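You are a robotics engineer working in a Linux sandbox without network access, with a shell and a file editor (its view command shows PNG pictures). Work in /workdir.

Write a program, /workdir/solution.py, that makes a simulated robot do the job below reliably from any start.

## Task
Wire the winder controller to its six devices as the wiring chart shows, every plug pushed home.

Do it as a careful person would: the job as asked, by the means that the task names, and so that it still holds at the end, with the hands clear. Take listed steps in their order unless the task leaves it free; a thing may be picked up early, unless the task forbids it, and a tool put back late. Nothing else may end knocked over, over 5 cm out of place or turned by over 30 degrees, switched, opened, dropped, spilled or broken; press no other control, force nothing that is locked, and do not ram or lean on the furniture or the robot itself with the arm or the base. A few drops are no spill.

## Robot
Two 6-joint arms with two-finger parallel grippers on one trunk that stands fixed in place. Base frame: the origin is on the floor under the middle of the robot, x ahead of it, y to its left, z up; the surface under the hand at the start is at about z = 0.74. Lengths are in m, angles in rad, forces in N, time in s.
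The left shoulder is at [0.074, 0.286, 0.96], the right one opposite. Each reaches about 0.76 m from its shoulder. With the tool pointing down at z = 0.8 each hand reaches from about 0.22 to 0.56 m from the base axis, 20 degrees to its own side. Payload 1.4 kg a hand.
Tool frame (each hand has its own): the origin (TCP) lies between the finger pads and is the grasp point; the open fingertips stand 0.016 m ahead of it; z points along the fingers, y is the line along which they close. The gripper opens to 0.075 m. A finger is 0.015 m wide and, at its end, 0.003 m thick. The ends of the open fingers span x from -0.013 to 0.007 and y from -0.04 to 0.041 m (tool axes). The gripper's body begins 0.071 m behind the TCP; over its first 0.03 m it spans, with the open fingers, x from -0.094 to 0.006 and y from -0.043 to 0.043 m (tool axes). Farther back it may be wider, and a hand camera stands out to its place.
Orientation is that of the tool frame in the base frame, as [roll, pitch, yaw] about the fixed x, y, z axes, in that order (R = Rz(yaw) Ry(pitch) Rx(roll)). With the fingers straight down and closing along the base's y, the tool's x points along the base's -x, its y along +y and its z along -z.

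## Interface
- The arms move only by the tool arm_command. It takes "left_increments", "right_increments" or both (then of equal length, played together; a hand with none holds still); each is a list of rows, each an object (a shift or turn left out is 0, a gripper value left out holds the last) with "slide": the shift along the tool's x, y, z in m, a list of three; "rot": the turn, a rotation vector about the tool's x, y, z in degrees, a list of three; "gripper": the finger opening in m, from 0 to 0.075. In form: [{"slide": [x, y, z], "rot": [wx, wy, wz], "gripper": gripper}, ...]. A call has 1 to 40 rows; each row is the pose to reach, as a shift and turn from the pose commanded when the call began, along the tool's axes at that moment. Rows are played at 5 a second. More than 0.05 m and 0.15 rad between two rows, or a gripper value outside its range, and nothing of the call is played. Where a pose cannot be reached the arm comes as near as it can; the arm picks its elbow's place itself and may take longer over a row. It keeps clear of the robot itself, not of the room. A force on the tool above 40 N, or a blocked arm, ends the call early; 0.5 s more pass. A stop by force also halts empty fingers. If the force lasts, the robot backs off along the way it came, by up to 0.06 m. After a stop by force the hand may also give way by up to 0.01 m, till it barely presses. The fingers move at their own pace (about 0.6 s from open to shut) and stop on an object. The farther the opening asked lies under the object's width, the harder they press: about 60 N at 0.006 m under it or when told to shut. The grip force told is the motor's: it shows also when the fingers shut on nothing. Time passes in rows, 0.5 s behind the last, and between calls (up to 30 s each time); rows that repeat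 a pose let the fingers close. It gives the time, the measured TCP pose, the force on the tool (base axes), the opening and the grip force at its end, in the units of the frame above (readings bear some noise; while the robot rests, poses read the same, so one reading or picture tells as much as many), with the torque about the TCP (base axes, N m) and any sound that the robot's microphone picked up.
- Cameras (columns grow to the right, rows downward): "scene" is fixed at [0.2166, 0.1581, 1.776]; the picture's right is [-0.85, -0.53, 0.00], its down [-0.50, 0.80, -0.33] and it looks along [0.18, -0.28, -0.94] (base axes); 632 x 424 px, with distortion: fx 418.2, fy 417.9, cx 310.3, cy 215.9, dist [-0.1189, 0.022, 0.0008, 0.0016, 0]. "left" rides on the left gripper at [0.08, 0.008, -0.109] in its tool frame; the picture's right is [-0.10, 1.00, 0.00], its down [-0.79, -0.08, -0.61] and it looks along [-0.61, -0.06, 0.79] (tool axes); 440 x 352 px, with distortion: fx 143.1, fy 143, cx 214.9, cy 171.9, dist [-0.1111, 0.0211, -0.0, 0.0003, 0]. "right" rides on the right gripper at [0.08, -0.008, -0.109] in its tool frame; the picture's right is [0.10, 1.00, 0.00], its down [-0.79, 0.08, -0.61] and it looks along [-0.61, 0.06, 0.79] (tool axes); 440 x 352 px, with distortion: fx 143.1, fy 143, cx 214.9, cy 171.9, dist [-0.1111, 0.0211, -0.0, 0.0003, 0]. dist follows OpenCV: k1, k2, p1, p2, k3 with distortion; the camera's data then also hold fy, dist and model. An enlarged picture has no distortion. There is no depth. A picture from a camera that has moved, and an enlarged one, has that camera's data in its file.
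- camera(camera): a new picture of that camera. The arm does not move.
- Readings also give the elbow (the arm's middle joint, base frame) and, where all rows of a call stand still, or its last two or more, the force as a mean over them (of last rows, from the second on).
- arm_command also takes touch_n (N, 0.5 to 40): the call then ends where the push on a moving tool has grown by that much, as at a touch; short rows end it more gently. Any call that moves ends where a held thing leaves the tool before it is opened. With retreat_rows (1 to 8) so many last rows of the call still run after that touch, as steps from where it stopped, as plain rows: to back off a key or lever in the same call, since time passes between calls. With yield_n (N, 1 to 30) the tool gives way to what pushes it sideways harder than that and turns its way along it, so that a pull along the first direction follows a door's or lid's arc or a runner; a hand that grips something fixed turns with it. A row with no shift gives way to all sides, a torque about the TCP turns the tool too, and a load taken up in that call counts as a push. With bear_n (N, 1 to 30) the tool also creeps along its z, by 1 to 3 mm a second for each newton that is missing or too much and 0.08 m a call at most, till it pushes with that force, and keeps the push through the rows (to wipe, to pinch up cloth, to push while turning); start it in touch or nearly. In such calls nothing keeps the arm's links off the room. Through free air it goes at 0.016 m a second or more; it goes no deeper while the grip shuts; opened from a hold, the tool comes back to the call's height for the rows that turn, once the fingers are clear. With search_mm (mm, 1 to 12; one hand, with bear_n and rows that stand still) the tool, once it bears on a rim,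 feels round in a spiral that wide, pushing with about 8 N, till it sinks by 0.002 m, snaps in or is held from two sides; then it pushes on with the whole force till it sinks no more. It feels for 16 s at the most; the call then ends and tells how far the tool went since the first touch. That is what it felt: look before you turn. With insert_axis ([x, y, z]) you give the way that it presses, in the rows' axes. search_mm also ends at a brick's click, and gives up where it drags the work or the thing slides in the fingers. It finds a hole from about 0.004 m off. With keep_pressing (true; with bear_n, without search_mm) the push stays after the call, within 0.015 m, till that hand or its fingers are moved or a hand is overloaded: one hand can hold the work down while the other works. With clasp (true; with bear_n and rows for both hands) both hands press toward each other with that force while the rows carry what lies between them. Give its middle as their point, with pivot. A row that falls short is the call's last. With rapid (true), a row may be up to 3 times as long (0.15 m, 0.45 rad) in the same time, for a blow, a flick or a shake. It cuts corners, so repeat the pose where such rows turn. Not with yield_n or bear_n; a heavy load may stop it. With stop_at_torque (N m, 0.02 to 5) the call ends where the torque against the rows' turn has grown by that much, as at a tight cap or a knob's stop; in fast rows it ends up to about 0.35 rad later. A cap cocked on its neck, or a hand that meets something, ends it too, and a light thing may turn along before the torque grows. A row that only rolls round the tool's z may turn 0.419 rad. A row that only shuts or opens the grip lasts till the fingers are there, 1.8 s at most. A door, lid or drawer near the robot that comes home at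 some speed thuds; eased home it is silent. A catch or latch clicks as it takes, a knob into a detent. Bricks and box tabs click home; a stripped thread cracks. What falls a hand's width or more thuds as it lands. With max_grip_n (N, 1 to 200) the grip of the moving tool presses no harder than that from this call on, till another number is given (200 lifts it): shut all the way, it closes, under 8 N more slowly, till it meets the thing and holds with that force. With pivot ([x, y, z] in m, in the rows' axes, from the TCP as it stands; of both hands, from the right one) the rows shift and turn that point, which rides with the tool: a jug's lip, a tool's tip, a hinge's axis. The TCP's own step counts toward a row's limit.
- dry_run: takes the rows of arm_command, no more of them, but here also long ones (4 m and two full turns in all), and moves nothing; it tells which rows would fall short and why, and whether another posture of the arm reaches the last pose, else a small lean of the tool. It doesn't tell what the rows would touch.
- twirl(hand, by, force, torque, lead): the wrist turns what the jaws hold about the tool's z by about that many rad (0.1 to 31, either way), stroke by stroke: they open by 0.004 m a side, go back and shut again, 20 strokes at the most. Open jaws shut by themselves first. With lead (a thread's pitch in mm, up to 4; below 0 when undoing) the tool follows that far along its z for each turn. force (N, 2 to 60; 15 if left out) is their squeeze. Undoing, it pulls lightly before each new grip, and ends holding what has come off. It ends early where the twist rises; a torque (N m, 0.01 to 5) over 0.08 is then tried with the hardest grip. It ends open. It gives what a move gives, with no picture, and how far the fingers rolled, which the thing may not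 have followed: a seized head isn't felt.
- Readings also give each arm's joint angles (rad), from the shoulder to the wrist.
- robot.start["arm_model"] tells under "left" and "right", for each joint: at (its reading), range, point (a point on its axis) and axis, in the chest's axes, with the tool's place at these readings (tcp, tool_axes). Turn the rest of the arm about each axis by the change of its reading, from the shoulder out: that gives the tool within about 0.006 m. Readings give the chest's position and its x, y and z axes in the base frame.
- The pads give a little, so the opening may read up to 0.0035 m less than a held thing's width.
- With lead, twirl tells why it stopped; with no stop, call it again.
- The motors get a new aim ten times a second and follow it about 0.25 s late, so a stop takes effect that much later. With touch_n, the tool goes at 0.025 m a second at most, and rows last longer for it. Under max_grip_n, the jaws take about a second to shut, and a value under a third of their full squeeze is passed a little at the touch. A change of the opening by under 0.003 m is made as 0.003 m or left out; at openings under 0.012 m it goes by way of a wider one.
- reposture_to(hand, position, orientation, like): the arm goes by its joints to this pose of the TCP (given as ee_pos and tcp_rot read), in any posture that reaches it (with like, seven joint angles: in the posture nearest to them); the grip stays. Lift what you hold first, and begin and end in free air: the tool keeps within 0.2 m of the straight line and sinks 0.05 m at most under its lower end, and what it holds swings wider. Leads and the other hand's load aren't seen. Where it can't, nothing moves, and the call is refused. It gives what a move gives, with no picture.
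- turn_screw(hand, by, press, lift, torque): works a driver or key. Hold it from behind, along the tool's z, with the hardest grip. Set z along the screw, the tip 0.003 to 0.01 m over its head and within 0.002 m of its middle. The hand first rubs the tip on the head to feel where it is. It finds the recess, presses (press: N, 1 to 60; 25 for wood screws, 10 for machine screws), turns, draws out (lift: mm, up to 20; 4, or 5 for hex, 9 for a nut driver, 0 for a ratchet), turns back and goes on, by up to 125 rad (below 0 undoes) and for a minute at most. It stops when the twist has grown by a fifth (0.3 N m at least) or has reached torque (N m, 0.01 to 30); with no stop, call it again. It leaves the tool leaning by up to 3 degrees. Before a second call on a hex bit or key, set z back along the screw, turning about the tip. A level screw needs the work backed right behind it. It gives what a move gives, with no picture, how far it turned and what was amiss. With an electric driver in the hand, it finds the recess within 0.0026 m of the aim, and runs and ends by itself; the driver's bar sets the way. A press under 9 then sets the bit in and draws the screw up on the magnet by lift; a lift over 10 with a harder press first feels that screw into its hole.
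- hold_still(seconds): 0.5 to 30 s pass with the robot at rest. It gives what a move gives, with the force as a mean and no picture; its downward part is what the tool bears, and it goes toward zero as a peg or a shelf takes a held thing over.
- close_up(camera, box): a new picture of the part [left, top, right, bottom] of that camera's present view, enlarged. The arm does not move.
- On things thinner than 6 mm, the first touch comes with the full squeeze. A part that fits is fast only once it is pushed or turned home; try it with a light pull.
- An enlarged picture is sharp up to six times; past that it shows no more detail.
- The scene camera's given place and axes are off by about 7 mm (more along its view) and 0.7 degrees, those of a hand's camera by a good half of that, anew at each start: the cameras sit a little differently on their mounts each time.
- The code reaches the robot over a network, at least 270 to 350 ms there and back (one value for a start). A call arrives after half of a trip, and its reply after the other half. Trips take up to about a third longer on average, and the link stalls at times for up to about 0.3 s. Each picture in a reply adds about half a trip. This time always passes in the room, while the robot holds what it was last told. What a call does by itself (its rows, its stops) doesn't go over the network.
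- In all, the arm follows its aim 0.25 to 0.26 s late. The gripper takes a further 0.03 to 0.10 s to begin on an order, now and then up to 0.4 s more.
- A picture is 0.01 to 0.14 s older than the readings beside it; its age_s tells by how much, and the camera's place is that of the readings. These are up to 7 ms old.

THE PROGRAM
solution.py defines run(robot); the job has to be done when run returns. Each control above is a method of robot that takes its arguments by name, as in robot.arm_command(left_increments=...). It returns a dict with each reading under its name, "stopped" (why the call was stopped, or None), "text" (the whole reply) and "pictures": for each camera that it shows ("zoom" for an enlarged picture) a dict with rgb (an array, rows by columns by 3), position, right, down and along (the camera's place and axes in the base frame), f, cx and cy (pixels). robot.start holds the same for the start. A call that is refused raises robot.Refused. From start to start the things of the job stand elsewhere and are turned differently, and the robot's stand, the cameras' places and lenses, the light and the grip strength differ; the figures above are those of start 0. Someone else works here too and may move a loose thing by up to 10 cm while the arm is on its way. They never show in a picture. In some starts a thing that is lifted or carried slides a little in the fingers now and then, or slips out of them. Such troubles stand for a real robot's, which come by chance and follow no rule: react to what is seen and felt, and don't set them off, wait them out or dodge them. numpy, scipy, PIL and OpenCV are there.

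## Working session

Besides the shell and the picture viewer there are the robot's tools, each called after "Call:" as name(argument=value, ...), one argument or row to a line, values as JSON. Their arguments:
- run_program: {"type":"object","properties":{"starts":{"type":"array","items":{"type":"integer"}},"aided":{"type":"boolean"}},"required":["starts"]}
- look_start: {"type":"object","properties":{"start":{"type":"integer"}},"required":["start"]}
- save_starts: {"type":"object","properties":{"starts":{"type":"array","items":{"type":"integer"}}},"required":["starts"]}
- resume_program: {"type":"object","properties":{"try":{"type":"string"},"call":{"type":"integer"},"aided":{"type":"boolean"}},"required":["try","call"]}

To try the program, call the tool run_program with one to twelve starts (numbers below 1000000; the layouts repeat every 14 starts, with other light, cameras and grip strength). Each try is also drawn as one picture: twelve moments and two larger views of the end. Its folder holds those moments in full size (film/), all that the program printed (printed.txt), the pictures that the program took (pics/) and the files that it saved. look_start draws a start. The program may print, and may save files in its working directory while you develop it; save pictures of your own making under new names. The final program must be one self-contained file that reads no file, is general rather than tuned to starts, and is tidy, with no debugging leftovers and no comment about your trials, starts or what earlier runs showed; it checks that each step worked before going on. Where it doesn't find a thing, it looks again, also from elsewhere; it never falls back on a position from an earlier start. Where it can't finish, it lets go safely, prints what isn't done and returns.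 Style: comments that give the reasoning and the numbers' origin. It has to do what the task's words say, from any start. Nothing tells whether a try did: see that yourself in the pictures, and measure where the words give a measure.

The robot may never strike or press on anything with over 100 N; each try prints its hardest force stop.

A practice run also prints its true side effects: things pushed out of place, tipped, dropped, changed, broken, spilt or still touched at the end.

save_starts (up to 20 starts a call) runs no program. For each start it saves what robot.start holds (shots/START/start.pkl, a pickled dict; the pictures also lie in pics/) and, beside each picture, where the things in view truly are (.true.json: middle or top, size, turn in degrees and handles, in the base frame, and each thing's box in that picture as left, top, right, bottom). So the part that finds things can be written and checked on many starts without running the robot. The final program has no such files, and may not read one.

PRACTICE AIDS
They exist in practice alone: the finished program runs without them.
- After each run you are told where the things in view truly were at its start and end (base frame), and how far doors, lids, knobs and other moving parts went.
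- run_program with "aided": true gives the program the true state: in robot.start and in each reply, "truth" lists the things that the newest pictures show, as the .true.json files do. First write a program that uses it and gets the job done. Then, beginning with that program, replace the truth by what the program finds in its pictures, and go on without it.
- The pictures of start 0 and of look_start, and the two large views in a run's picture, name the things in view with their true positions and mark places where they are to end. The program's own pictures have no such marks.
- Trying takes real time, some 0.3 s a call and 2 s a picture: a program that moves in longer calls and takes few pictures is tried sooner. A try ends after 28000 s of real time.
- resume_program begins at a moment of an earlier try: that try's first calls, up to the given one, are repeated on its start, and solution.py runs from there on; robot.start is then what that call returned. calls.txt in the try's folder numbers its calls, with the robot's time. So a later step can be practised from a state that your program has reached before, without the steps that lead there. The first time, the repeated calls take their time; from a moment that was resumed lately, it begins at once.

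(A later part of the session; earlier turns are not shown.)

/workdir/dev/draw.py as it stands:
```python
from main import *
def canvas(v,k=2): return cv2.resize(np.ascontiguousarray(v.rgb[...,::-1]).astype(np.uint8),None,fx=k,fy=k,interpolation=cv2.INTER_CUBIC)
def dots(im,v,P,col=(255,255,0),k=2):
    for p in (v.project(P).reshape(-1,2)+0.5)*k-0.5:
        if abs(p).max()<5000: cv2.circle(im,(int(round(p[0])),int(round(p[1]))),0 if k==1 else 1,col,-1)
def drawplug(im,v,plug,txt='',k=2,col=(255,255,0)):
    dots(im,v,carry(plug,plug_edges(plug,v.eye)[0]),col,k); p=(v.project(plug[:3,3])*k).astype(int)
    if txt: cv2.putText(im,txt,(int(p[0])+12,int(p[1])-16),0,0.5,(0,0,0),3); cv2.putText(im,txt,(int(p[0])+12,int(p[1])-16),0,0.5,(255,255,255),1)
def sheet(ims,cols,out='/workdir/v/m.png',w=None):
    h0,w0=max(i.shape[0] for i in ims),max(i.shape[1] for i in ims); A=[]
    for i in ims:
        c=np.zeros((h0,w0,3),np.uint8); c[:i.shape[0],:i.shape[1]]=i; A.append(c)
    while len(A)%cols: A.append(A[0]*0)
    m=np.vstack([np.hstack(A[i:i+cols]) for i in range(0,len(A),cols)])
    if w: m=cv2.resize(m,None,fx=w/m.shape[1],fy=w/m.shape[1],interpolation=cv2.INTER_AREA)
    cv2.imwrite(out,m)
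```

```bash
cd /workdir; cat runs/023_start15/log.txt | cut -c1-190 | grep -v "rank\|checkpoint\|\[view"
```

```text
survey: misfit 0.62 {'controller': [0.515, -0.107, -0.02, -0.006], 'right': [0.364, -0.446, -1.593, -0.005], 'left': [0.375, 0.236, 1.558, 0.002]}
chart ['white', 'yellow', 'orange', 'purple', 'blue', 'red'] [ 0.06 -0.11 -0.49 -0.36 -0.    0.04] 0.01
chart ['yellow', 'white', 'orange', 'purple', 'blue', 'red'] [-0.2   0.14 -0.52 -0.68  0.09 -0.05] 0.01
chart ['yellow', 'orange', 'white', 'purple', 'blue', 'red'] [ 0.11 -0.32  0.11  0.27  0.14 -0.06] 0.06
chart ['yellow', 'orange', 'purple', 'white', 'blue', 'red'] [ 0.25 -0.15 -0.04  0.62  0.27  0.14] 0.09
chart ['yellow', 'orange', 'purple', 'blue', 'white', 'red'] [ 0.28  0.14  0.02  0.04 -0.   -0.38] 0.09
chart ['yellow', 'orange', 'purple', 'blue', 'red', 'white'] [ 0.14 -0.49 -0.36 -0.   -0.07  0.08] 0.02
chart ['white', 'yellow', 'orange', 'purple', 'blue', 'red'] [ 0.06 -0.11 -0.49 -0.36 -0.    0.04] 0.01
chart ['yellow', 'white', 'orange', 'purple', 'blue', 'red'] [ 0.18  0.14 -0.52 -1.09  0.09 -0.01] 0.01
chart ['yellow', 'orange', 'white', 'purple', 'blue', 'red'] [ 0.11 -0.32  0.11  0.39  0.14 -0.06] 0.06
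chart ['yellow', 'orange', 'purple', 'white', 'blue', 'red'] [ 0.25 -0.15 -0.04  0.8   0.3   0.14] 0.11
chart ['yellow', 'orange', 'purple', 'blue', 'white', 'red'] [ 0.28  0.14  0.17  0.18 -0.   -0.38] 0.09
chart ['yellow', 'orange', 'purple', 'blue', 'red', 'white'] [ 0.14 -0.49 -0.36 -0.   -0.07  0.08] 0.02
chart ['white', 'yellow', 'orange', 'purple', 'blue', 'red'] [-0.2  -0.11  0.16 -0.12  0.15 -0.26] 0.11
chart ['yellow', 'white', 'orange', 'purple', 'blue', 'red'] [ 0.05  0.06  0.37 -0.07 -0.36 -0.22] 0.0
chart ['yellow', 'orange', 'white', 'purple', 'blue', 'red'] [ 0.05  0.21  0.02 -1.29 -0.25 -0.15] 0.09
chart ['yellow', 'orange', 'purple', 'white', 'blue', 'red'] [0.1  0.29 0.04 0.73 0.06 0.03] 0.06
chart ['yellow', 'orange', 'purple', 'blue', 'white', 'red'] [-0.04 -0.08  0.19  0.22  0.11 -0.23] 0.05
chart ['yellow', 'orange', 'purple', 'blue', 'red', 'white'] [-0.02 -0.16 -0.12  0.15 -0.26  0.18] 0.08
chart ['white', 'yellow', 'orange', 'purple', 'blue', 'red'] [ 0.06 -0.11 -0.49 -0.36 -0.    0.04] 0.01
chart ['yellow', 'white', 'orange', 'purple', 'blue', 'red'] [ 0.18  0.14 -0.52 -1.09  0.09 -0.01] 0.01
chart ['yellow', 'orange', 'white', 'purple', 'blue', 'red'] [ 0.11 -0.32  0.11  0.39  0.14 -0.06] 0.06
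chart ['yellow', 'orange', 'purple', 'white', 'blue', 'red'] [ 0.25 -0.15 -0.04  0.8   0.3   0.14] 0.11
chart ['yellow', 'orange', 'purple', 'blue', 'white', 'red'] [ 0.28  0.14  0.17  0.18 -0.   -0.38] 0.09
chart ['yellow', 'orange', 'purple', 'blue', 'red', 'white'] [ 0.14 -0.49 -0.36 -0.   -0.07  0.08] 0.02
chart ['white', 'yellow', 'orange', 'purple', 'blue', 'red'] [-0.2  -0.11  0.16 -0.12  0.15 -0.26] 0.11
chart ['yellow', 'white', 'orange', 'purple', 'blue', 'red'] [ 0.05  0.06  0.37 -0.07 -0.36 -0.22] 0.0
chart ['yellow', 'orange', 'white', 'purple', 'blue', 'red'] [ 0.05  0.21  0.02 -1.29 -0.25 -0.15] 0.09
chart ['yellow', 'orange', 'purple', 'white', 'blue', 'red'] [0.1  0.29 0.04 0.73 0.06 0.03] 0.06
chart ['yellow', 'orange', 'purple', 'blue', 'white', 'red'] [-0.04 -0.08  0.19  0.22  0.11 -0.23] 0.05
chart ['yellow', 'orange', 'purple', 'blue', 'red', 'white'] [-0.02 -0.16 -0.12  0.15 -0.26  0.18] 0.08
chart ['white', 'yellow', 'orange', 'purple', 'blue', 'red'] [ 0.06 -0.11 -0.49 -0.36 -0.    0.04] 0.01
chart ['yellow', 'white', 'orange', 'purple', 'blue', 'red'] [ 0.18  0.14 -0.52 -1.09  0.09 -0.01] 0.01
chart ['yellow', 'orange', 'white', 'purple', 'blue', 'red'] [ 0.11 -0.32  0.11  0.39  0.14 -0.06] 0.06
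chart ['yellow', 'orange', 'purple', 'white', 'blue', 'red'] [ 0.25 -0.15 -0.04  0.8   0.3   0.14] 0.11
chart ['yellow', 'orange', 'purple', 'blue', 'white', 'red'] [ 0.28  0.14  0.17  0.18 -0.   -0.38] 0.09
chart ['yellow', 'orange', 'purple', 'blue', 'red', 'white'] [ 0.14 -0.49 -0.36 -0.   -0.07  0.08] 0.02
chart ['white', 'yellow', 'orange', 'purple', 'blue', 'red'] [-0.2  -0.11  0.16 -0.12  0.15 -0.26] 0.11
chart ['yellow', 'white', 'orange', 'purple', 'blue', 'red'] [ 0.05  0.06  0.37 -0.07 -0.36 -0.22] 0.0
chart ['yellow', 'orange', 'white', 'purple', 'blue', 'red'] [ 0.05  0.21  0.02 -1.29 -0.25 -0.15] 0.09
chart ['yellow', 'orange', 'purple', 'white', 'blue', 'red'] [0.1  0.29 0.04 0.73 0.06 0.03] 0.06
chart ['yellow', 'orange', 'purple', 'blue', 'white', 'red'] [-0.04 -0.08  0.19  0.22  0.11 -0.23] 0.05
chart ['yellow', 'orange', 'purple', 'blue', 'red', 'white'] [-0.02 -0.16 -0.12  0.15 -0.26  0.18] 0.08
chart ['white', 'yellow', 'orange', 'purple', 'blue', 'red'] [-0.25  0.02  0.27 -0.18 -0.33 -0.26] 0.0
chart ['yellow', 'white', 'orange', 'purple', 'blue', 'red'] [ 0.24 -0.25  0.43 -0.21  0.18 -0.25] 0.11
chart ['yellow', 'orange', 'white', 'purple', 'blue', 'red'] [-0.36  0.27  0.07 -0.97 -0.13 -0.15] 0.04
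chart ['yellow', 'orange', 'purple', 'white', 'blue', 'red'] [ 0.08  0.29 -0.    0.72 -0.01  0.04] 0.04
chart ['yellow', 'orange', 'purple', 'blue', 'white', 'red'] [-0.09  0.08  0.22  0.12  0.02  0.29] 0.08
chart ['yellow', 'orange', 'purple', 'blue', 'red', 'white'] [ 0.02  0.27 -0.18 -0.33 -0.26 -0.03] 0.05
chart ['white', 'yellow', 'orange', 'purple', 'blue', 'red'] [ 0.06 -0.11 -0.49 -0.36 -0.    0.04] 0.01
chart ['yellow', 'white', 'orange', 'purple', 'blue', 'red'] [ 0.18  0.14 -0.52 -1.09  0.09 -0.01] 0.01
chart ['yellow', 'orange', 'white', 'purple', 'blue', 'red'] [ 0.11 -0.32  0.11  0.39  0.14 -0.06] 0.06
chart ['yellow', 'orange', 'purple', 'white', 'blue', 'red'] [ 0.25 -0.15 -0.04  0.8   0.3   0.14] 0.11
chart ['yellow', 'orange', 'purple', 'blue', 'white', 'red'] [ 0.28  0.14  0.17  0.18 -0.   -0.38] 0.09
chart ['yellow', 'orange', 'purple', 'blue', 'red', 'white'] [ 0.14 -0.49 -0.36 -0.   -0.07  0.08] 0.02
chart ['white', 'yellow', 'orange', 'purple', 'blue', 'red'] [-0.2  -0.11  0.16 -0.12  0.15 -0.26] 0.11
chart ['yellow', 'white', 'orange', 'purple', 'blue', 'red'] [ 0.05  0.06  0.37 -0.07 -0.36 -0.22] 0.0
chart ['yellow', 'orange', 'white', 'purple', 'blue', 'red'] [ 0.05  0.21  0.02 -1.29 -0.25 -0.15] 0.09
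chart ['yellow', 'orange', 'purple', 'white', 'blue', 'red'] [0.1  0.29 0.04 0.73 0.06 0.03] 0.06
chart ['yellow', 'orange', 'purple', 'blue', 'white', 'red'] [-0.04 -0.08  0.19  0.22  0.11 -0.23] 0.05
chart ['yellow', 'orange', 'purple', 'blue', 'red', 'white'] [-0.02 -0.16 -0.12  0.15 -0.26  0.18] 0.08
chart ['white', 'yellow', 'orange', 'purple', 'blue', 'red'] [-0.25  0.02  0.27 -0.18 -0.33 -0.26] 0.0
chart ['yellow', 'white', 'orange', 'purple', 'blue', 'red'] [ 0.24 -0.25  0.43 -0.21  0.18 -0.25] 0.11
chart ['yellow', 'orange', 'white', 'purple', 'blue', 'red'] [-0.36  0.27  0.07 -0.97 -0.13 -0.15] 0.04
chart ['yellow', 'orange', 'purple', 'white', 'blue', 'red'] [ 0.08  0.29 -0.    0.72 -0.01  0.04] 0.04
chart ['yellow', 'orange', 'purple', 'blue', 'white', 'red'] [-0.09  0.08  0.22  0.12  0.02  0.29] 0.08
chart ['yellow', 'orange', 'purple', 'blue', 'red', 'white'] [ 0.02  0.27 -0.18 -0.33 -0.26 -0.03] 0.05
chart ['white', 'yellow', 'orange', 'purple', 'blue', 'red'] [-0.25 -0.32 -0.03 -0.13  0.1  -0.14] 0.08
chart ['yellow', 'white', 'orange', 'purple', 'blue', 'red'] [-0.53 -0.3  -0.13  0.1   0.1  -0.52] 0.02
chart ['yellow', 'orange', 'white', 'purple', 'blue', 'red'] [ 0.23  0.09 -0.19  0.09 -0.21 -0.22] 0.04
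chart ['yellow', 'orange', 'purple', 'white', 'blue', 'red'] [-0.08  0.1   0.05 -0.12  0.1   0.03] 0.05
chart ['yellow', 'orange', 'purple', 'blue', 'white', 'red'] [ 0.34 -0.39 -0.39 -0.26  0.01 -0.39] 0.04
chart ['yellow', 'orange', 'purple', 'blue', 'red', 'white'] [-0.32 -0.03 -0.13  0.1  -0.14 -0.06] 0.08
chart ['white', 'yellow', 'orange', 'purple', 'blue', 'red'] [ 0.06 -0.11 -0.49 -0.36 -0.    0.04] 0.01
chart ['yellow', 'white', 'orange', 'purple', 'blue', 'red'] [ 0.18  0.14 -0.52 -1.09  0.09 -0.01] 0.01
chart ['yellow', 'orange', 'white', 'purple', 'blue', 'red'] [ 0.11 -0.32  0.11  0.39  0.14 -0.06] 0.06
chart ['yellow', 'orange', 'purple', 'white', 'blue', 'red'] [ 0.25 -0.15 -0.04  0.8   0.3   0.14] 0.11
chart ['yellow', 'orange', 'purple', 'blue', 'white', 'red'] [ 0.28  0.14  0.17  0.18 -0.   -0.38] 0.09
chart ['yellow', 'orange', 'purple', 'blue', 'red', 'white'] [ 0.14 -0.49 -0.36 -0.   -0.07  0.08] 0.02
chart ['white', 'yellow', 'orange', 'purple', 'blue', 'red'] [-0.2  -0.11  0.16 -0.12  0.15 -0.26] 0.11
chart ['yellow', 'white', 'orange', 'purple', 'blue', 'red'] [ 0.05  0.06  0.37 -0.07 -0.36 -0.22] 0.0
chart ['yellow', 'orange', 'white', 'purple', 'blue', 'red'] [ 0.05  0.21  0.02 -1.29 -0.25 -0.15] 0.09
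chart ['yellow', 'orange', 'purple', 'white', 'blue', 'red'] [0.1  0.29 0.04 0.73 0.06 0.03] 0.06
chart ['yellow', 'orange', 'purple', 'blue', 'white', 'red'] [-0.04 -0.08  0.19  0.22  0.11 -0.23] 0.05
chart ['yellow', 'orange', 'purple', 'blue', 'red', 'white'] [-0.02 -0.16 -0.12  0.15 -0.26  0.18] 0.08
chart ['white', 'yellow', 'orange', 'purple', 'blue', 'red'] [-0.25  0.02  0.27 -0.18 -0.33 -0.26] 0.0
chart ['yellow', 'white', 'orange', 'purple', 'blue', 'red'] [ 0.24 -0.25  0.43 -0.21  0.18 -0.25] 0.11
chart ['yellow', 'orange', 'white', 'purple', 'blue', 'red'] [-0.36  0.27  0.07 -0.97 -0.13 -0.15] 0.04
chart ['yellow', 'orange', 'purple', 'white', 'blue', 'red'] [ 0.08  0.29 -0.    0.72 -0.01  0.04] 0.04
chart ['yellow', 'orange', 'purple', 'blue', 'white', 'red'] [-0.09  0.08  0.22  0.12  0.02  0.29] 0.08
chart ['yellow', 'orange', 'purple', 'blue', 'red', 'white'] [ 0.02  0.27 -0.18 -0.33 -0.26 -0.03] 0.05
chart ['white', 'yellow', 'orange', 'purple', 'blue', 'red'] [-0.25 -0.32 -0.03 -0.13  0.1  -0.14] 0.08
chart ['yellow', 'white', 'orange', 'purple', 'blue', 'red'] [-0.53 -0.3  -0.13  0.1   0.1  -0.52] 0.02
chart ['yellow', 'orange', 'white', 'purple', 'blue', 'red'] [ 0.23  0.09 -0.19  0.09 -0.21 -0.22] 0.04
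chart ['yellow', 'orange', 'purple', 'white', 'blue', 'red'] [-0.08  0.1   0.05 -0.12  0.1   0.03] 0.05
chart ['yellow', 'orange', 'purple', 'blue', 'white', 'red'] [ 0.34 -0.39 -0.39 -0.26  0.01 -0.39] 0.04
chart ['yellow', 'orange', 'purple', 'blue', 'red', 'white'] [-0.32 -0.03 -0.13  0.1  -0.14 -0.06] 0.08
chart ['white', 'yellow', 'orange', 'purple', 'blue', 'red'] [-0.35  0.2   0.08  0.4   0.14 -0.63] 0.06
chart ['yellow', 'white', 'orange', 'purple', 'blue', 'red'] [-0.42 -0.03 -0.11  0.42 -0.75 -0.54] 0.04
chart ['yellow', 'orange', 'white', 'purple', 'blue', 'red'] [ 0.25 -0.05 -0.39 -0.42 -0.18 -0.85] 0.1
chart ['yellow', 'orange', 'purple', 'white', 'blue', 'red'] [ 0.26  0.15  0.24  0.25 -0.03  0.26] 0.15
chart ['yellow', 'orange', 'purple', 'blue', 'white', 'red'] [ 0.05  0.33  0.11  0.51  0.14 -0.1 ] 0.13
chart ['yellow', 'orange', 'purple', 'blue', 'red', 'white'] [ 0.09  0.08  0.18  0.14 -0.63 -0.54] 0.06
chart ['white', 'yellow', 'orange', 'purple', 'blue', 'red'] [ 0.06 -0.11 -0.49 -0.36 -0.    0.04] 0.01
chart ['yellow', 'white', 'orange', 'purple', 'blue', 'red'] [ 0.18  0.14 -0.52 -1.09  0.09 -0.01] 0.01
chart ['yellow', 'orange', 'white', 'purple', 'blue', 'red'] [ 0.11 -0.32  0.11  0.39  0.14 -0.06] 0.06
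chart ['yellow', 'orange', 'purple', 'white', 'blue', 'red'] [ 0.25 -0.15 -0.04  0.8   0.3   0.14] 0.11
chart ['yellow', 'orange', 'purple', 'blue', 'white', 'red'] [ 0.28  0.14  0.17  0.18 -0.   -0.38] 0.09
chart ['yellow', 'orange', 'purple', 'blue', 'red', 'white'] [ 0.14 -0.49 -0.36 -0.   -0.07  0.08] 0.02
chart ['white', 'yellow', 'orange', 'purple', 'blue', 'red'] [-0.2  -0.11  0.16 -0.12  0.15 -0.26] 0.11
chart ['yellow', 'white', 'orange', 'purple', 'blue', 'red'] [ 0.05  0.06  0.37 -0.07 -0.36 -0.22] 0.0
chart ['yellow', 'orange', 'white', 'purple', 'blue', 'red'] [ 0.05  0.21  0.02 -1.29 -0.25 -0.15] 0.09
chart ['yellow', 'orange', 'purple', 'white', 'blue', 'red'] [0.1  0.29 0.04 0.73 0.06 0.03] 0.06
chart ['yellow', 'orange', 'purple', 'blue', 'white', 'red'] [-0.04 -0.08  0.19  0.22  0.11 -0.23] 0.05
chart ['yellow', 'orange', 'purple', 'blue', 'red', 'white'] [-0.02 -0.16 -0.12  0.15 -0.26  0.18] 0.08
chart ['white', 'yellow', 'orange', 'purple', 'blue', 'red'] [-0.25  0.02  0.27 -0.18 -0.33 -0.26] 0.0
chart ['yellow', 'white', 'orange', 'purple', 'blue', 'red'] [ 0.24 -0.25  0.43 -0.21  0.18 -0.25] 0.11
chart ['yellow', 'orange', 'white', 'purple', 'blue', 'red'] [-0.36  0.27  0.07 -0.97 -0.13 -0.15] 0.04
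chart ['yellow', 'orange', 'purple', 'white', 'blue', 'red'] [ 0.08  0.29 -0.    0.72 -0.01  0.04] 0.04
chart ['yellow', 'orange', 'purple', 'blue', 'white', 'red'] [-0.09  0.08  0.22  0.12  0.02  0.29] 0.08
chart ['yellow', 'orange', 'purple', 'blue', 'red', 'white'] [ 0.02  0.27 -0.18 -0.33 -0.26 -0.03] 0.05
chart ['white', 'yellow', 'orange', 'purple', 'blue', 'red'] [-0.25 -0.32 -0.03 -0.13  0.1  -0.14] 0.08
chart ['yellow', 'white', 'orange', 'purple', 'blue', 'red'] [-0.53 -0.3  -0.13  0.1   0.1  -0.52] 0.02
chart ['yellow', 'orange', 'white', 'purple', 'blue', 'red'] [ 0.23  0.09 -0.19  0.09 -0.21 -0.22] 0.04
chart ['yellow', 'orange', 'purple', 'white', 'blue', 'red'] [-0.08  0.1   0.05 -0.12  0.1   0.03] 0.05
chart ['yellow', 'orange', 'purple', 'blue', 'white', 'red'] [ 0.34 -0.39 -0.39 -0.26  0.01 -0.39] 0.04
chart ['yellow', 'orange', 'purple', 'blue', 'red', 'white'] [-0.32 -0.03 -0.13  0.1  -0.14 -0.06] 0.08
chart ['white', 'yellow', 'orange', 'purple', 'blue', 'red'] [-0.35  0.2   0.08  0.4   0.14 -0.63] 0.06
chart ['yellow', 'white', 'orange', 'purple', 'blue', 'red'] [-0.42 -0.03 -0.11  0.42 -0.75 -0.54] 0.04
chart ['yellow', 'orange', 'white', 'purple', 'blue', 'red'] [ 0.25 -0.05 -0.39 -0.42 -0.18 -0.85] 0.1
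chart ['yellow', 'orange', 'purple', 'white', 'blue', 'red'] [ 0.26  0.15  0.24  0.25 -0.03  0.26] 0.15
chart ['yellow', 'orange', 'purple', 'blue', 'white', 'red'] [ 0.05  0.33  0.11  0.51  0.14 -0.1 ] 0.13
chart ['yellow', 'orange', 'purple', 'blue', 'red', 'white'] [ 0.09  0.08  0.18  0.14 -0.63 -0.54] 0.06
chart ['white', 'yellow', 'orange', 'purple', 'blue', 'red'] [ 0.33 -0.17  0.17 -0.23 -0.27 -0.41] 0.02
chart ['yellow', 'white', 'orange', 'purple', 'blue', 'red'] [ 0.11 -0.91 -0.15 -0.16 -0.97 -0.72] 0.04
chart ['yellow', 'orange', 'white', 'purple', 'blue', 'red'] [ 0.1  -0.26 -0.1  -0.52 -0.07 -0.61] 0.03
chart ['yellow', 'orange', 'purple', 'white', 'blue', 'red'] [-0.02 -0.07 -0.07  0.18 -0.07 -0.05] 0.02
chart ['yellow', 'orange', 'purple', 'blue', 'white', 'red'] [ 0.34 -0.39 -0.16 -0.14  0.14 -0.  ] 0.02
chart ['yellow', 'orange', 'purple', 'blue', 'red', 'white'] [-0.17 -0.05  0.15 -0.27 -0.41 -0.15] 0.04
Trouble: the wiring chart could not be read
survey: misfit 0.64 {'controller': [0.515, -0.106, -0.018, -0.006], 'right': [0.364, -0.445, -1.591, -0.004], 'left': [0.375, 0.236, 1.557, 0.002]}
chart ['white', 'yellow', 'orange', 'purple', 'blue', 'red'] [-0.55  0.36  0.59  0.16  0.52  0.54] 0.25
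chart ['yellow', 'white', 'orange', 'purple', 'blue', 'red'] [-0.1  -0.07 -0.78 -0.15  0.05  0.22] 0.06
chart ['yellow', 'orange', 'white', 'purple', 'blue', 'red'] [0.22 0.48 0.25 0.48 0.4  0.6 ] 0.28
chart ['yellow', 'orange', 'purple', 'white', 'blue', 'red'] [0.52 0.74 0.4  0.74 0.72 0.72] 0.83
chart ['yellow', 'orange', 'purple', 'blue', 'white', 'red'] [ 0.09 -0.02  0.3   0.27  0.11 -0.53] 0.02
chart ['yellow', 'orange', 'purple', 'blue', 'red', 'white'] [ 0.36  0.59  0.16  0.52  0.54 -0.41] 0.36
chart ['white', 'yellow', 'orange', 'purple', 'blue', 'red'] [-0.55  0.43  0.59  0.47  0.52  0.54] 0.32
chart ['yellow', 'white', 'orange', 'purple', 'blue', 'red'] [-0.04 -0.07 -0.78 -0.21  0.05  0.22] 0.0
chart ['yellow', 'orange', 'white', 'purple', 'blue', 'red'] [0.22 0.48 0.49 0.48 0.4  0.6 ] 0.38
chart ['yellow', 'orange', 'purple', 'white', 'blue', 'red'] [0.58 0.74 0.78 0.9  0.72 0.72] 1.0
chart ['yellow', 'orange', 'purple', 'blue', 'white', 'red'] [ 0.09 -0.02  0.66  0.39  0.11 -0.53] 0.02
chart ['yellow', 'orange', 'purple', 'blue', 'red', 'white'] [ 0.43  0.59  0.47  0.52  0.54 -0.41] 0.43
chart ['white', 'yellow', 'orange', 'purple', 'blue', 'red'] [-0.14  0.19  0.22  0.17 -0.12 -0.21] 0.01
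chart ['yellow', 'white', 'orange', 'purple', 'blue', 'red'] [ 0.11  0.1   0.35 -0.08  0.15 -0.27] 0.04
chart ['yellow', 'orange', 'white', 'purple', 'blue', 'red'] [ 0.2   0.3  -0.36 -0.9  -0.11 -0.18] 0.02
chart ['yellow', 'orange', 'purple', 'white', 'blue', 'red'] [ 0.21  0.26  0.12  0.7   0.04 -0.22] 0.06
chart ['yellow', 'orange', 'purple', 'blue', 'white', 'red'] [ 0.26 -0.14  0.17  0.26  0.04 -0.08] 0.08
chart ['yellow', 'orange', 'purple', 'blue', 'red', 'white'] [ 0.19  0.22 -0.15  0.15 -0.21  0.18] 0.09
Connection white right cost 0.9 [35.  0.  0.] False ('right', 0) [0.365 0.156] 93 spot [ 0.3562 -0.0232  0.7483] t 158.9
  plug [362.5 157.  750.3] moved [-2.8  0.6  2.2]
  down [ 1.8  0.9 -0.8] short -2.4 width 14.9 
  in hand [ 0.3  0.  -0.2] [ 0.   0.2 -0.1] 0.92 0.0149
  socket [0.  0.4 1.6] 0.94 depth -7.4
  before: tip [-3.8  1.3 -1.4] rot [0.2 0.2 0. ] F [ 0.3 -1.5 -1.1]  
  drive 24: tip [13.3 -0.7 -0.7] rot [-0.  -0.5 -0.5] F [-0.8 -5.7 -2.3] snap 
Connection white right cost 0.3 [35.  0.  0.] False ('controller', 3) [0.402 0.032] 96 spot None t 199.2
  plug [399.5  32.6 749.7] moved [-2.   0.7  1.1]
  down [ 1.1 -0.3 -0.4] short -1.3 width 14.9 
  in hand [-0.2  0.1 -0.1] [ 0.   0.1 -0.1] 0.98 0.0149
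  socket [ 0.  -0.4  2. ] 0.98 depth -8.7
  before: tip [-3.1  0.5 -2.1] rot [-0.1  0.3  0.3] F [-3.7 -2.   0.5]  
  drive 24: tip [12.4  0.1 -0.1] rot [ 0.4  0.2 -0.1] F [-4.9 -3.7 -0.3] snap 
Connection blue right cost 7.3 [35. 15. 12.] False ('right', 1) [ 0.473 -0.249] -97 spot [ 0.3116 -0.0024  0.7483] t 232.4
  plug [ 472.9 -252.2  749.6] moved [ 0.4 -3.2  2.3]
  down [ 0.3 -1.6  0.8] short -0.2 width 14.6 
  other fit 0.85
  in hand [-3.6  0.1  1.5] [ -0.1 -30.5   0.2] 0.51 0.0144
  socket [ 0.  -0.2  1.2] 0.97 depth -14.7
Trouble: the blue plug cannot be pushed home as it is held
Connection red right cost 1.1 [35.  0.  0.] False ('right', 2) [ 0.263 -0.361] -88 spot [ 0.3716 -0.0035  0.7483] t 268.4
  plug [ 262.7 -364.   748.3] moved [-0.6 -2.8  0.5]
  down [-1.8  0.1 -0.1] short -1.6 width 14.9 
  in hand [-1.1  0.   0. ] [ 0.   0.1 -0.2] 0.88 0.0149
  socket [ 0.  -0.6  0.8] 0.93 depth -9.8
  before: tip [-3.2 -1.8  0. ] rot [-0.1 -0.1 -0.3] F [-1.7  1.6 -0.6]  
  drive 24: tip [11.4  0.4  0. ] rot [-0.1 -0.  -0.6] F [ 0.5 -3.8 -0.4] snap 
Connection red right cost 7.5 [ 40. -15.  12.] False ('controller', 5) [0.415 0.008] 54 spot None t 310.2
  plug [412.4   7.6 750. ] moved [-2.3 -0.7  1.7]
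  down [ 0.5 -1.1 -1.7] short -2.1 width 14.2 
  in hand [1.7 0.2 1.7] [ 0.  -1.5  0.6] 0.88 0.0146
  socket [ 0.  -0.2  1.8] 0.98 depth -4.5
  before: tip [-3.1 -0.4 -2.4] rot [-0.2  0.4 -0.1] F [-3.4 -0.6 -0.3]  
  drive 24: tip [12.7  0.9  1.4] rot [-0.2  0.4  0. ] F [ 1.2  0.1 -0.4] snap 
Connection yellow right cost 10.9 [35.  0.  0.] False ('left', 2) [0.339 0.044] 78 spot [ 0.279  -0.1418  0.7483] t 341.1
  plug [336.2  44.1 749.3] moved [-2.4  0.1  0.4]
  down [ 0.1 -1.9 -0.2] short -1.5 width 15.1 
  in hand [1.6 0.1 0.1] [-0.   0.  -0.1] 0.86 0.0149
  socket [0.  1.  2.8] 0.91 depth -6.1
  before: tip [-3.9 -0.6 -2.7] rot [-0.4  0.4 -0. ] F [-0.9 -0.6 -0.1]  
  drive 24: tip [11.3  0.3  0.9] rot [ 0.2 -0.4  0.5] F [ 3.7 -5.5 -1.1]  
inspect {('left', 2): [4.2, 4.0, 4.1]}
  down [-0.6 -2.5 -0.4] short -0.4 width 14.6 
  drive 24: tip [12.1 -0.1  0.9] rot [ 0.  -0.9  0.3] F [-0.8 -2.5 -1.6] snap 
inspect {('left', 2): [1.2]}
Connection yellow left cost 0.9 [35.  0.  0.] False ('controller', 0) [ 0.303 -0.143] -54 spot None t 406.5
  plug [ 298.2 -135.9  753.4] moved [-4.8  7.4  2.8]
  down [-1.2 -0.1 -2.1] short -4.7 width 14.9 
  in hand [ 0.3 -0.2  3. ] [ 0.   0.3 -0.2] 0.92 0.0149
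  socket [0. 2. 1.] 0.98 depth -8.4
  before: tip [-2.5  0.6  1.6] rot [ 0.3 -0.  -0. ] F [-4.   2.8  0.9]  
  drive 24: tip [11.5  0.4  0.1] rot [ 0.3 -0.7  0.4] F [-1.1 -1.   1.1] snap 
Connection purple right cost 9.2 [29.  0.  0.] False ('left', 1) [ 0.426 -0.045] 107 spot [ 0.4428 -0.2049  0.7483] t 435.3
  plug [424.5 -36.5 749.6] moved [-1.3  8.1  1.3]
  down [ 0.9  0.5 -0.7] short -1.5 width 14.6 
  in hand [-0.5  0.   0.7] [-0.  -0.6 -0. ] 0.87 0.0146
  socket [-0.   0.8  2.8] 0.90 depth -7.6
  before: tip [-3.5 -0.1 -3.4] rot [ 0.2  0.3 -0.1] F [-1.4 -0.1  0.4]  
  drive 24: tip [14.7  0.   2.1] rot [-0.4 -1.2  0.5] F [ 8.4 -6.1 -2.3] snap 
Connection purple right cost 2.8 [35. -8.  0.] False ('controller', 2) [ 0.466 -0.08 ] 25 spot None t 480.9
  plug [465.6 -79.3 750.1] moved [-0.8  1.2  2.7]
  down [-0.8  0.8 -1. ] short -1.5 width 14.9 
  in hand [0.3 0.  0.9] [-0.  -0.4 -0. ] 0.85 0.0149
  socket [-0.  -0.4  2.2] 0.98 depth -8.3
  before: tip [-2.9  0.4 -0.8] rot [-0.2  0.2  0. ] F [-3.4 -1.7  1.4]  
  drive 24: tip [11.8  0.4  0.5] rot [ 0.6  0.5 -0.1] F [-1.7 -1.  -1. ] snap 
Connection orange right cost 5.8 [35.  0.  0.] False ('left', 0) [0.284 0.182] 84 spot [ 0.3071 -0.2424  0.7483] t 509.3
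  plug [281.6 181.8 750.2] moved [-2.5 -0.4  0.6]
  down [ 0.5 -0.9 -0.5] short -3.8 width 14.9 
  in hand [0.8 0.1 0.3] [ 0.  -0.5 -0.1] 0.89 0.0149
  socket [-0.   0.8  2. ] 0.92 depth -13.4
  before: tip [-1.9 -0.6 -1.6] rot [ 0.2  0.3 -0.2] F [-5.7  2.9  0. ]  
  drive 24: tip [10.8  0.2  0.8] rot [0.1 0.  0.3] F [ 4.  -5.  -1.8]  
inspect {('left', 0): [2.2]}
Connection orange left cost 18.5 [ 35.  -8. -24.] False ('controller', 1) [ 0.337 -0.21 ] -7 spot None t 557.0
  plug [ 331.6 -202.9  751.6] moved [-5.2  7.5  2.8]
  down [ 0.5 -3.5  0.2] short -0.8 width 14.4 
  in hand [-4.5  0.1  0.4] [-0.   2.2 -0. ] 0.82 0.0144
  socket [0.  1.8 0.2] 0.98 depth -12.5
  before: tip [-4.2  0.5 -3. ] rot [ 0.4  0.8 -0.1] F [-5.3  5.2  0.6]  
  drive 24: tip [-0.9  1.4 -1. ] rot [ 0.7  1.3 -0. ] F [-5.4 -0.5  1.5]  
  pull 2: tip [-13.5  -1.7  -6.6] rot [ 0.2  1.7 -0.9] F [-3.4  5.  -0.1]  
  in hand [-0.3 -0.2 -1.2] [-0.   3.7 -0.4] 0.89 0.0144
  socket [0.  0.4 0.4] 0.97 depth -9.1
  before: tip [-3.4  2.2 -0.2] rot [0.5 0.5 0.1] F [ 0.8 -0.7 -0.5]  
  drive 24: tip [9.6 0.4 3. ] rot [-0.3 -0.8  0.2] F [ 5.3 -7.3 -4.6] snap 
Connection blue right cost 10.4 [40. -8.  0.] False ('right', 1) [ 0.36  -0.412] -43 spot [ 0.2947 -0.1021  0.7483] t 598.8
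  plug [ 355.7 -405.4  749.3] moved [-4.1  6.7  2.3]
  down [-0.   0.7 -1. ] short -2.7 width 14.8 
  in hand [1.5 0.1 0.5] [ 0.  -0.5 -0.2] 0.92 0.0148
  socket [-0.   0.2  1.2] 0.94 depth -8.4
  before: tip [-2.4  0.6  0.4] rot [-0.1 -0.4 -0.1] F [-1.5  1.8 -1.8]  
  drive 24: tip [12.5 -0.8 -0.2] rot [ 0.1  0.  -0.4] F [ 0.1 -4.9 -1.2] snap 
Relaying blue right cost 5.5 [0. 0. 0.] False [ 0.2791 -0.084 ] False 0.076 landing [ 0.3093 -0.1224] [0. 1.] t 643.3
  down [ 0.1 -1.5 -1.2] short -2.0 width 2.3 
Connection blue right cost 5.8 [ 35.  -8. -24.] False ('controller', 4) [ 0.342 -0.103] -8 spot None t 664.4
  plug [ 342.  -104.2  749.7] moved [ 0.1 -1.1  1.7]
  down [-0.8 -3.3 -1.5] short -3.9 width 14.9 
  in hand [ 1.2 -0.   1.5] [-0.  -0.4 -0.5] 0.91 0.0148
  socket [ 0.  -0.6  1.6] 0.98 depth -8.9
  before: tip [-2.9  0.8 -1.1] rot [-0.1  0.4  0.2] F [-4.4 -0.2  0.9]  
  drive 24: tip [12.4  0.3  0.7] rot [ 0.2 -0.1 -0.3] F [ 0.5 -0.8 -0.1] snap 
inspect {('controller', 4): [-0.9], ('controller', 3): [-0.3], ('controller', 5): [0.3]}
inspect {('controller', 1): [-1.1], ('controller', 0): [-1.0], ('controller', 2): [-1.1]}
inspect {('left', 2): [1.4, 1.4, 1.4], ('left', 1): [-0.3, -0.3, -0.1], ('left', 0): [2.4, 3.1, 3.2]}
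  down [-0.4 -0.4 -3.7] short -3.5 width 15.1 
  drive 24: tip [12.7 -0.4  0.8] rot [ 0.3 -0.8  0.2] F [-3.7 -0.3  0.8] snap 
inspect {('left', 0): [0.3]}
inspect {('right', 1): [-0.0], ('right', 0): [0.5], ('right', 2): [0.1]}
All twelve plugs are home.
wiring right
```

View /workdir/runs/023_start15/film.png

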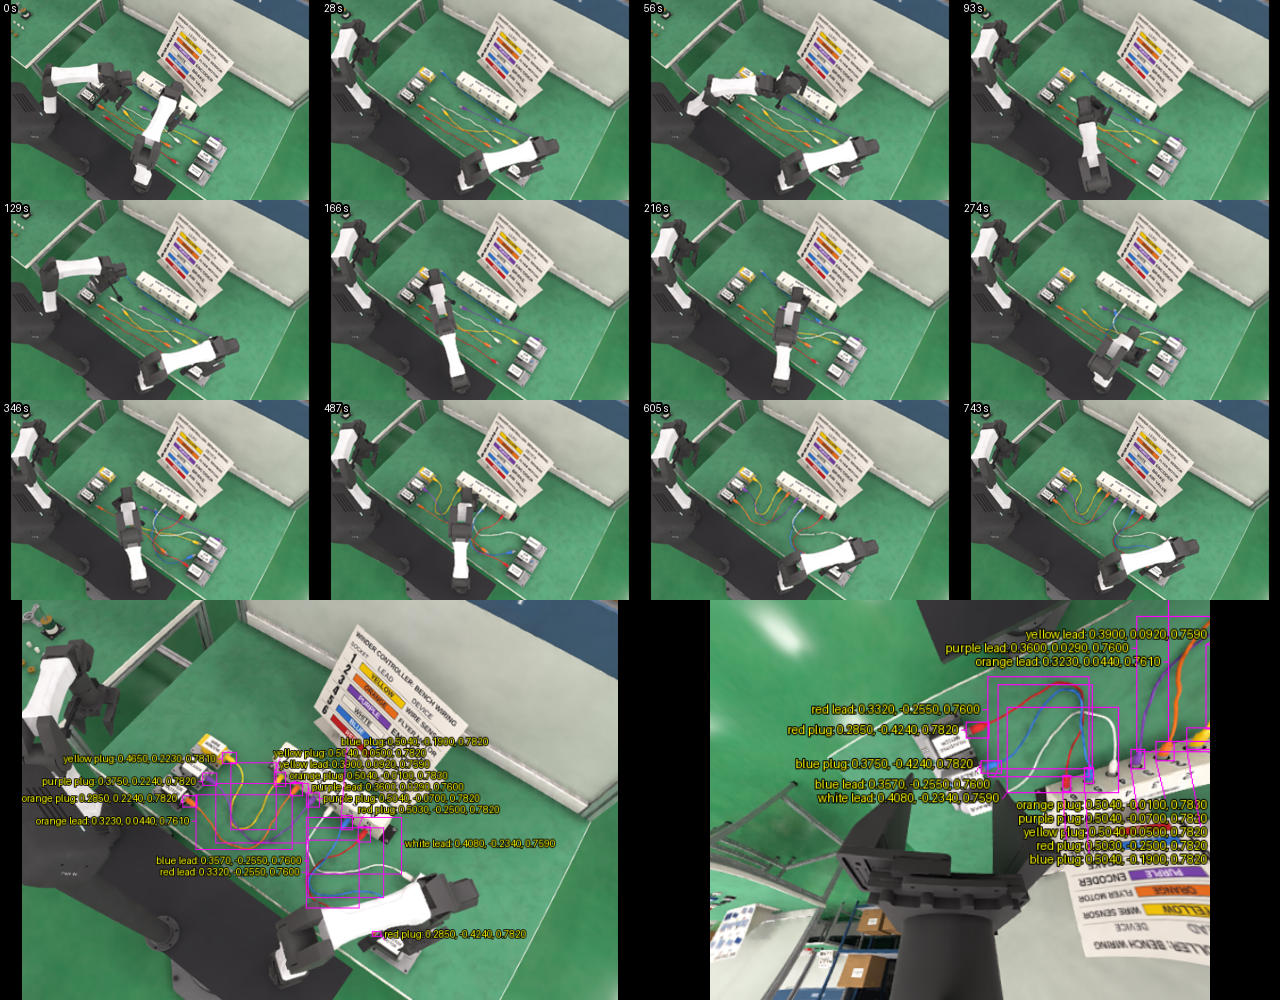

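```bash
cd /workdir; grep -c "^chart" runs/023_start18/log.txt; cat runs/023_start18/log.txt | cut -c1-190 | grep -v "rank\|checkpoint\|\[view\|^chart\|  plug \[" ; grep "view" runs/023_start15/log.txt | grep chart | tr '\n' ' '; grep "view" runs/023_start18/log.txt | grep chart | tr '\n' ' '; python dev/showv.py runs/023_start15/views.pkl 3 0:9 : 1500
```

```text
150
survey: misfit 0.50 {'controller': [0.575, -0.103, -0.007, 0.003], 'right': [0.428, -0.441, -1.582, -0.013], 'left': [0.432, 0.238, 1.568, -0.012]}
Trouble: the wiring chart could not be read
survey: misfit 0.54 {'controller': [0.575, -0.102, -0.006, 0.004], 'right': [0.429, -0.441, -1.58, -0.014], 'left': [0.432, 0.238, 1.57, -0.012]}
Connection white right cost 1.6 [35.  0.  0.] False ('right', 0) [ 0.453 -0.305] -88 spot [ 0.3405 -0.0008  0.7483] t 168.7
  down [ 0.8 -1.2 -0.1] short -2.2 width 15.0 
  in hand [-1.3  0.  -0.4] [ 0.   0.5 -0.1] 0.94 0.015
  socket [0. 1. 0.] 0.90 depth -9.8
  before: tip [-2.6 -3.4 -3.6] rot [-0.5  0.1  0.3] F [-0.4  5.2 -2.2]  
  drive 24: tip [4.5 2.1 4.8] rot [ 0.6  0.5 -0.2] F [-2.7 -9.8  0.9]  
  drive 29: tip [4.5 3.  6.1] rot [ 0.4  0.5 -0.1] F [-4.1  2.8  0.4]  
  drive 34: tip [2.7 1.6 6.1] rot [-6.1  4.4 -1.9] F [ -0.5 -10.3   0.2]  stopped in row 11 (right hand): the arm was blocked; the commanded pos
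  pull 2: tip [ 2.9  0.4 -0.4] rot [-1.4 -3.8  1.9] F [-1.4  7.1  0.2]  
  pull 6: tip [-16.6   3.  -12.1] rot [-1.4  0.3  2.9] F [-1.   8.3 -2.1]  
  in hand [-0.3 -0.1  0.1] [-0.  -0.1 -0.1] 0.91 0.015
  socket [ 0.   0.  -0.2] 0.94 depth 2.0
  before: tip [-0.7  1.1  1.6] rot [ 0.5 -0.3 -0.3] F [ 0.1  9.6 -1.7]  
  drive 24: tip [15.5 -1.  -0.4] rot [ 0.3 -0.2 -1. ] F [-0.3 -8.9 -1.4] snap 
Connection white right cost 1.2 [35.  0.  0.] False ('controller', 3) [0.358 0.01 ] 115 spot None t 237.2
  down [1.2 0.1 3.6] short -2.2 width 14.3 
  other fit 0.94
  in hand [ 2.5  0.1 -3.9] [ 0.   0.4 -0.3] 0.65 0.0143
  socket [0.  0.  1.4] 0.97 depth -5.8
  before: tip [-3.9 -0.6 -4.7] rot [-0.2  0.4  0.2] F [-4.7 -1.   0.6]  
  drive 24: tip [12.   0.2  2.2] rot [ 0.8  0.4 -0. ] F [-5.1 -2.4 -0.6]  
inspect {('controller', 3): [3.3, 3.6, 3.4]}
  down [-1.5  0.3 -2.5] short -4.8 width 15.0 
  drive 24: tip [12.2  0.1  0. ] rot [ 0.9 -0.5  0. ] F [-4.6 -2.2  0.3] snap 
inspect {('controller', 3): [-0.6]}
Connection red right cost 0.2 [35.  0.  0.] False ('right', 2) [0.289 0.076] 98 spot [0.3406 0.0192 0.7483] t 293.9
  down [ 0.9 -1.2  0. ] short -3.0 width 15.0 
  in hand [0.7 0.1 0.1] [ 0.  -0.2  0.2] 0.81 0.015
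  socket [0.  1.4 0.4] 0.93 depth -6.3
  before: tip [-3.1 -0.6 -1.3] rot [0.2 0.2 0.2] F [-1.6  2.7 -2.1]  
  drive 24: tip [12.7  0.6  0.1] rot [ 0.2  0.1 -1.2] F [ 0.6 -5.8  0.9] snap 
Connection red right cost 0.7 [35.  0.  0.] False ('controller', 5) [0.374 0.039] 82 spot None t 333.3
  down [-0.2 -0.1  2.6] short -2.7 width 14.3 
  in hand [-1.  -0.1 -2.3] [0.  0.9 0.2] 0.81 0.0143
  socket [0.  0.2 1. ] 0.97 depth -8.6
  before: tip [-5.4 -1.9 -5.5] rot [-0.   0.9 -0.1] F [-4.2  0.7 -0.8]  
  drive 24: tip [8.5 0.3 3.4] rot [0.2 0.5 0.1] F [-4.9 -0.5  0. ]  
  drive 29: tip [12.5 -0.6  3.7] rot [ 0.3 -0.2 -0.1] F [ 2.3  0.2 -3. ] snap 
Connection orange right cost 6.2 [35.  0.  0.] False ('left', 0) [0.366 0.205] 91 spot [ 0.3096 -0.1606  0.7483] t 369.7
  down [0.7 0.1 0.4] short -0.4 width 14.3 
  in hand [-0.1  0.1 -0.5] [-0.  -0.4  0.2] 0.93 0.0143
  socket [0.  1.4 0.2] 0.92 depth -13.0
  before: tip [-1.   1.2 -1.8] rot [ 0.3  0.1 -0.1] F [-6.6  3.8 -0.3]  
  drive 24: tip [13.7  0.2  0.3] rot [ 0.4 -0.4  0.8] F [-3.1 -0.2  1.8] snap 
Connection orange right cost 17.1 [ 29.  15. -24.] False ('controller', 1) [ 0.339 -0.105] 170 spot None t 408.9
  down [-1.1  0.9 -1. ] short -1.2 width 14.6 
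  in hand [-1.  -0.   1.2] [ 0.  -0.4 -0.3] 0.92 0.0146
  socket [ 0.  -0.2  0.8] 0.97 depth -11.1
  before: tip [-2.7 -1.2 -1.2] rot [0.  0.3 0. ] F [-6.8 -4.   0.6]  
  drive 24: tip [14.1 -2.3  1. ] rot [ 0.5  0.  -0.3] F [-5.1 -1.7 -0.8] snap 
Connection purple left cost 16.9 [ 40.  -8. -12.] False ('controller', 2) [0.583 0.187] 86 spot [0.3111 0.0994 0.7483] t 444.3
  down [ 1.1  2.6 -1.3] short -2.2 width 15.0 
Trouble: the left hand was stopped on its way: stopped in row 13 (left hand): the force on the tool passed its limit at 40 N (the readings are from after the stop); the commanded pose is now
Connection blue right cost 3.0 [29.  0. 12.] False ('right', 1) [ 0.577 -0.39 ] -86 spot [0.3406 0.0192 0.7483] t 470.1
  down [-0.4 -0.6 -0.7] short -2.3 width 14.6 
  in hand [-2.3 -0.   0.4] [ 0.  -2.1  0.3] 0.92 0.0146
  socket [0.  1.2 0.2] 0.90 depth -10.1
  before: tip [-3.8  3.6  0.5] rot [0.8 0.2 0.3] F [-1.5  1.  -1.5]  
  drive 24: tip [13.8 -1.   0.9] rot [ 0.4  0.3 -0.9] F [-0.5 -1.5 -2.3] snap 
Connection blue right cost 0.9 [35.  0.  0.] False ('controller', 4) [0.39  0.019] 55 spot None t 515.7
  down [ 2.4 -0.2  1.8] short 3.6 width 14.3 
  other fit 0.63
  in hand [-6.6 -0.1  0.4] [ 0.  -1.8 -0.1] 0.74 0.0143
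  socket [0.  0.2 1. ] 0.97 depth -11.9
  before: tip [-4.2 -0.1 -0.1] rot [0.1 0.3 0.4] F [-4.6 -1.3  1.2]  
  drive 24: tip [9.4 0.2 0.8] rot [ 0.6  0.2 -0.2] F [-6.7 -2.9 -0.6] snap 
Connection purple right cost 13.4 [40.  0.  0.] False ('left', 1) [0.505 0.167] 56 spot [ 0.3096 -0.1606  0.7483] t 545.0
  down [ 0.7  1.1 -0.4] short -5.7 width 15.0 
  in hand [-0.9  0.   0. ] [ 0.   0.  -0.4] 0.78 0.015
  socket [ 0.   1.8 -0.2] 0.90 depth -11.4
  before: tip [-2.4 -0.1 -2.2] rot [-0.   0.  -0.1] F [-6.8  5.8  1. ]  
  drive 24: tip [14.7 -0.1  1.1] rot [-0.2 -0.5  0.3] F [  7.5 -10.6  -1.3] snap 
Relaying purple left cost 33.3 [10.  0.  0.] False [ 0.4733 -0.0131] False 0.216 landing [0.5058 0.0582] [ 0.866 -0.5  ] t 581.3
  down [ 0.9  1.8 -2.6] short -2.8 width 2.4 
  lay [0.468 0.002 1.006] 100.2
  lay [0.506 0.058 0.886] 6.2
  lay [0.506 0.058 0.921] 2.2
Connection purple right cost 2.8 [35.  0.  0.] False ('controller', 2) [0.425 0.018] -38 spot None t 605.2
  down [-0.3 -1.2 -0.1] short -1.4 width 15.0 
  in hand [-0.7  0.2  0.2] [ 0.  -0.5  0.5] 0.79 0.0146
  socket [0.  0.  1.2] 0.97 depth -12.8
  before: tip [-1.4 -1.5 -2.1] rot [-0.  -0.  -0.1] F [-6.8 -3.5  0.4]  
  drive 24: tip [13.5 -1.8 -0.3] rot [ 0.4  0.5 -0.1] F [-10.6  -5.6   0.3] snap 
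Connection yellow right cost 20.8 [35.  8.  0.] False ('controller', 0) [ 0.405 -0.353] -87 spot [ 0.3096 -0.1606  0.7483] t 641.6
  down [-2.3  0.2 -0.4] short -1.1 width 15.0 
  in hand [ 0.3 -0.   0.6] [ 0.   0.2 -0.3] 0.96 0.015
  socket [ 0.  -0.4  0.6] 0.97 depth -8.2
  before: tip [-5.8 -2.7 -8. ] rot [-0.3  0.7  0.3] F [ 0.1  1.3 -0.3]  
  drive 24: tip [14.6 -1.1  0.4] rot [ 0.8  0.4 -0.2] F [ 5.5  5.2 -2. ] snap 
Connection yellow left cost 6.7 [22.  0.  0.] False ('left', 2) [ 0.352 -0.114] -43 spot None t 678.0
  down [ 0.1  2.3 -0.2] short -2.4 width 15.0 
  in hand [ 1.3 -0.2  0.3] [ 0.  -0.2 -0.3] 0.96 0.0146
  socket [ 0.   1.8 -0.6] 0.87 depth -1.9
  before: tip [-2.2 -1.1  2. ] rot [-0.4  0.  -0.3] F [-5.  -8.9 -0.9]  
  drive 24: tip [ 5.9 -2.6  2.2] rot [-1.5  0.7  0.3] F [-3.3 -2.  -2.4]  
  drive 29: tip [ 5.8 -3.2  2.2] rot [-1.2  0.6  0.1] F [-3.2 -5.6 -2.1]  
  drive 34: tip [ 4.3 -3.1 -7.4] rot [-10.1   5.1   2. ] F [-2.3 -3.5 -0.6]  stopped in row 11 (left hand): the arm was blocked; the commanded pose
  pull 2: tip [-0.3  0.1  9.2] rot [-1.1 -3.  -0.5] F [-1.9 -2.3 -1.1]  
  pull 6: tip [-27.7  -0.    4.5] rot [-1.3  1.  -1.6] F [2.6 6.7 0.6]  
  other fit 0.61
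  in hand [-0.4 -0.8  0.8] [-0.  -1.1 -1.9] 0.68 0.0146
  socket [0. 0. 0.] 0.00 depth 1.9
  in hand [-0.1  0.7 -0.7] [-0.   2.1  1.7] 0.88 0.0146
  socket [ 0.  -0.8  0.4] 0.86 depth -5.2
  before: tip [-1.2 -0.6 -3.4] rot [0.1 0.2 0.1] F [ -4.  -10.1  -1.8]  
  drive 24: tip [15.5  1.   0.5] rot [-0.8 -0.8  0.5] F [-0.1  0.1 -3.3] snap 
inspect {('left', 2): [-0.5], ('left', 1): [-0.6], ('left', 0): [-0.5]}
inspect {('controller', 0): [0.4], ('controller', 2): [-1.0], ('controller', 1): [0.2]}
inspect {('controller', 3): [0.4], ('controller', 5): [-0.8], ('controller', 4): [0.2]}
inspect {('right', 2): [-0.2], ('right', 1): [-0.4], ('right', 0): [0.2]}
All twelve plugs are home.
wiring right
    [view 0 chart]     [view 1 chart]     [view 2 chart]     [view 3 chart]     [view 4 chart]     [view 5 chart]     [view 6 chart]     [view 7 chart]     [view 8 chart]     [view 0 chart]     [view 1 chart]     [view 2 chart]     [view 3 chart]     [view 4 chart]     [view 5 chart]     [view 6 chart]     [view 7 chart] 
```

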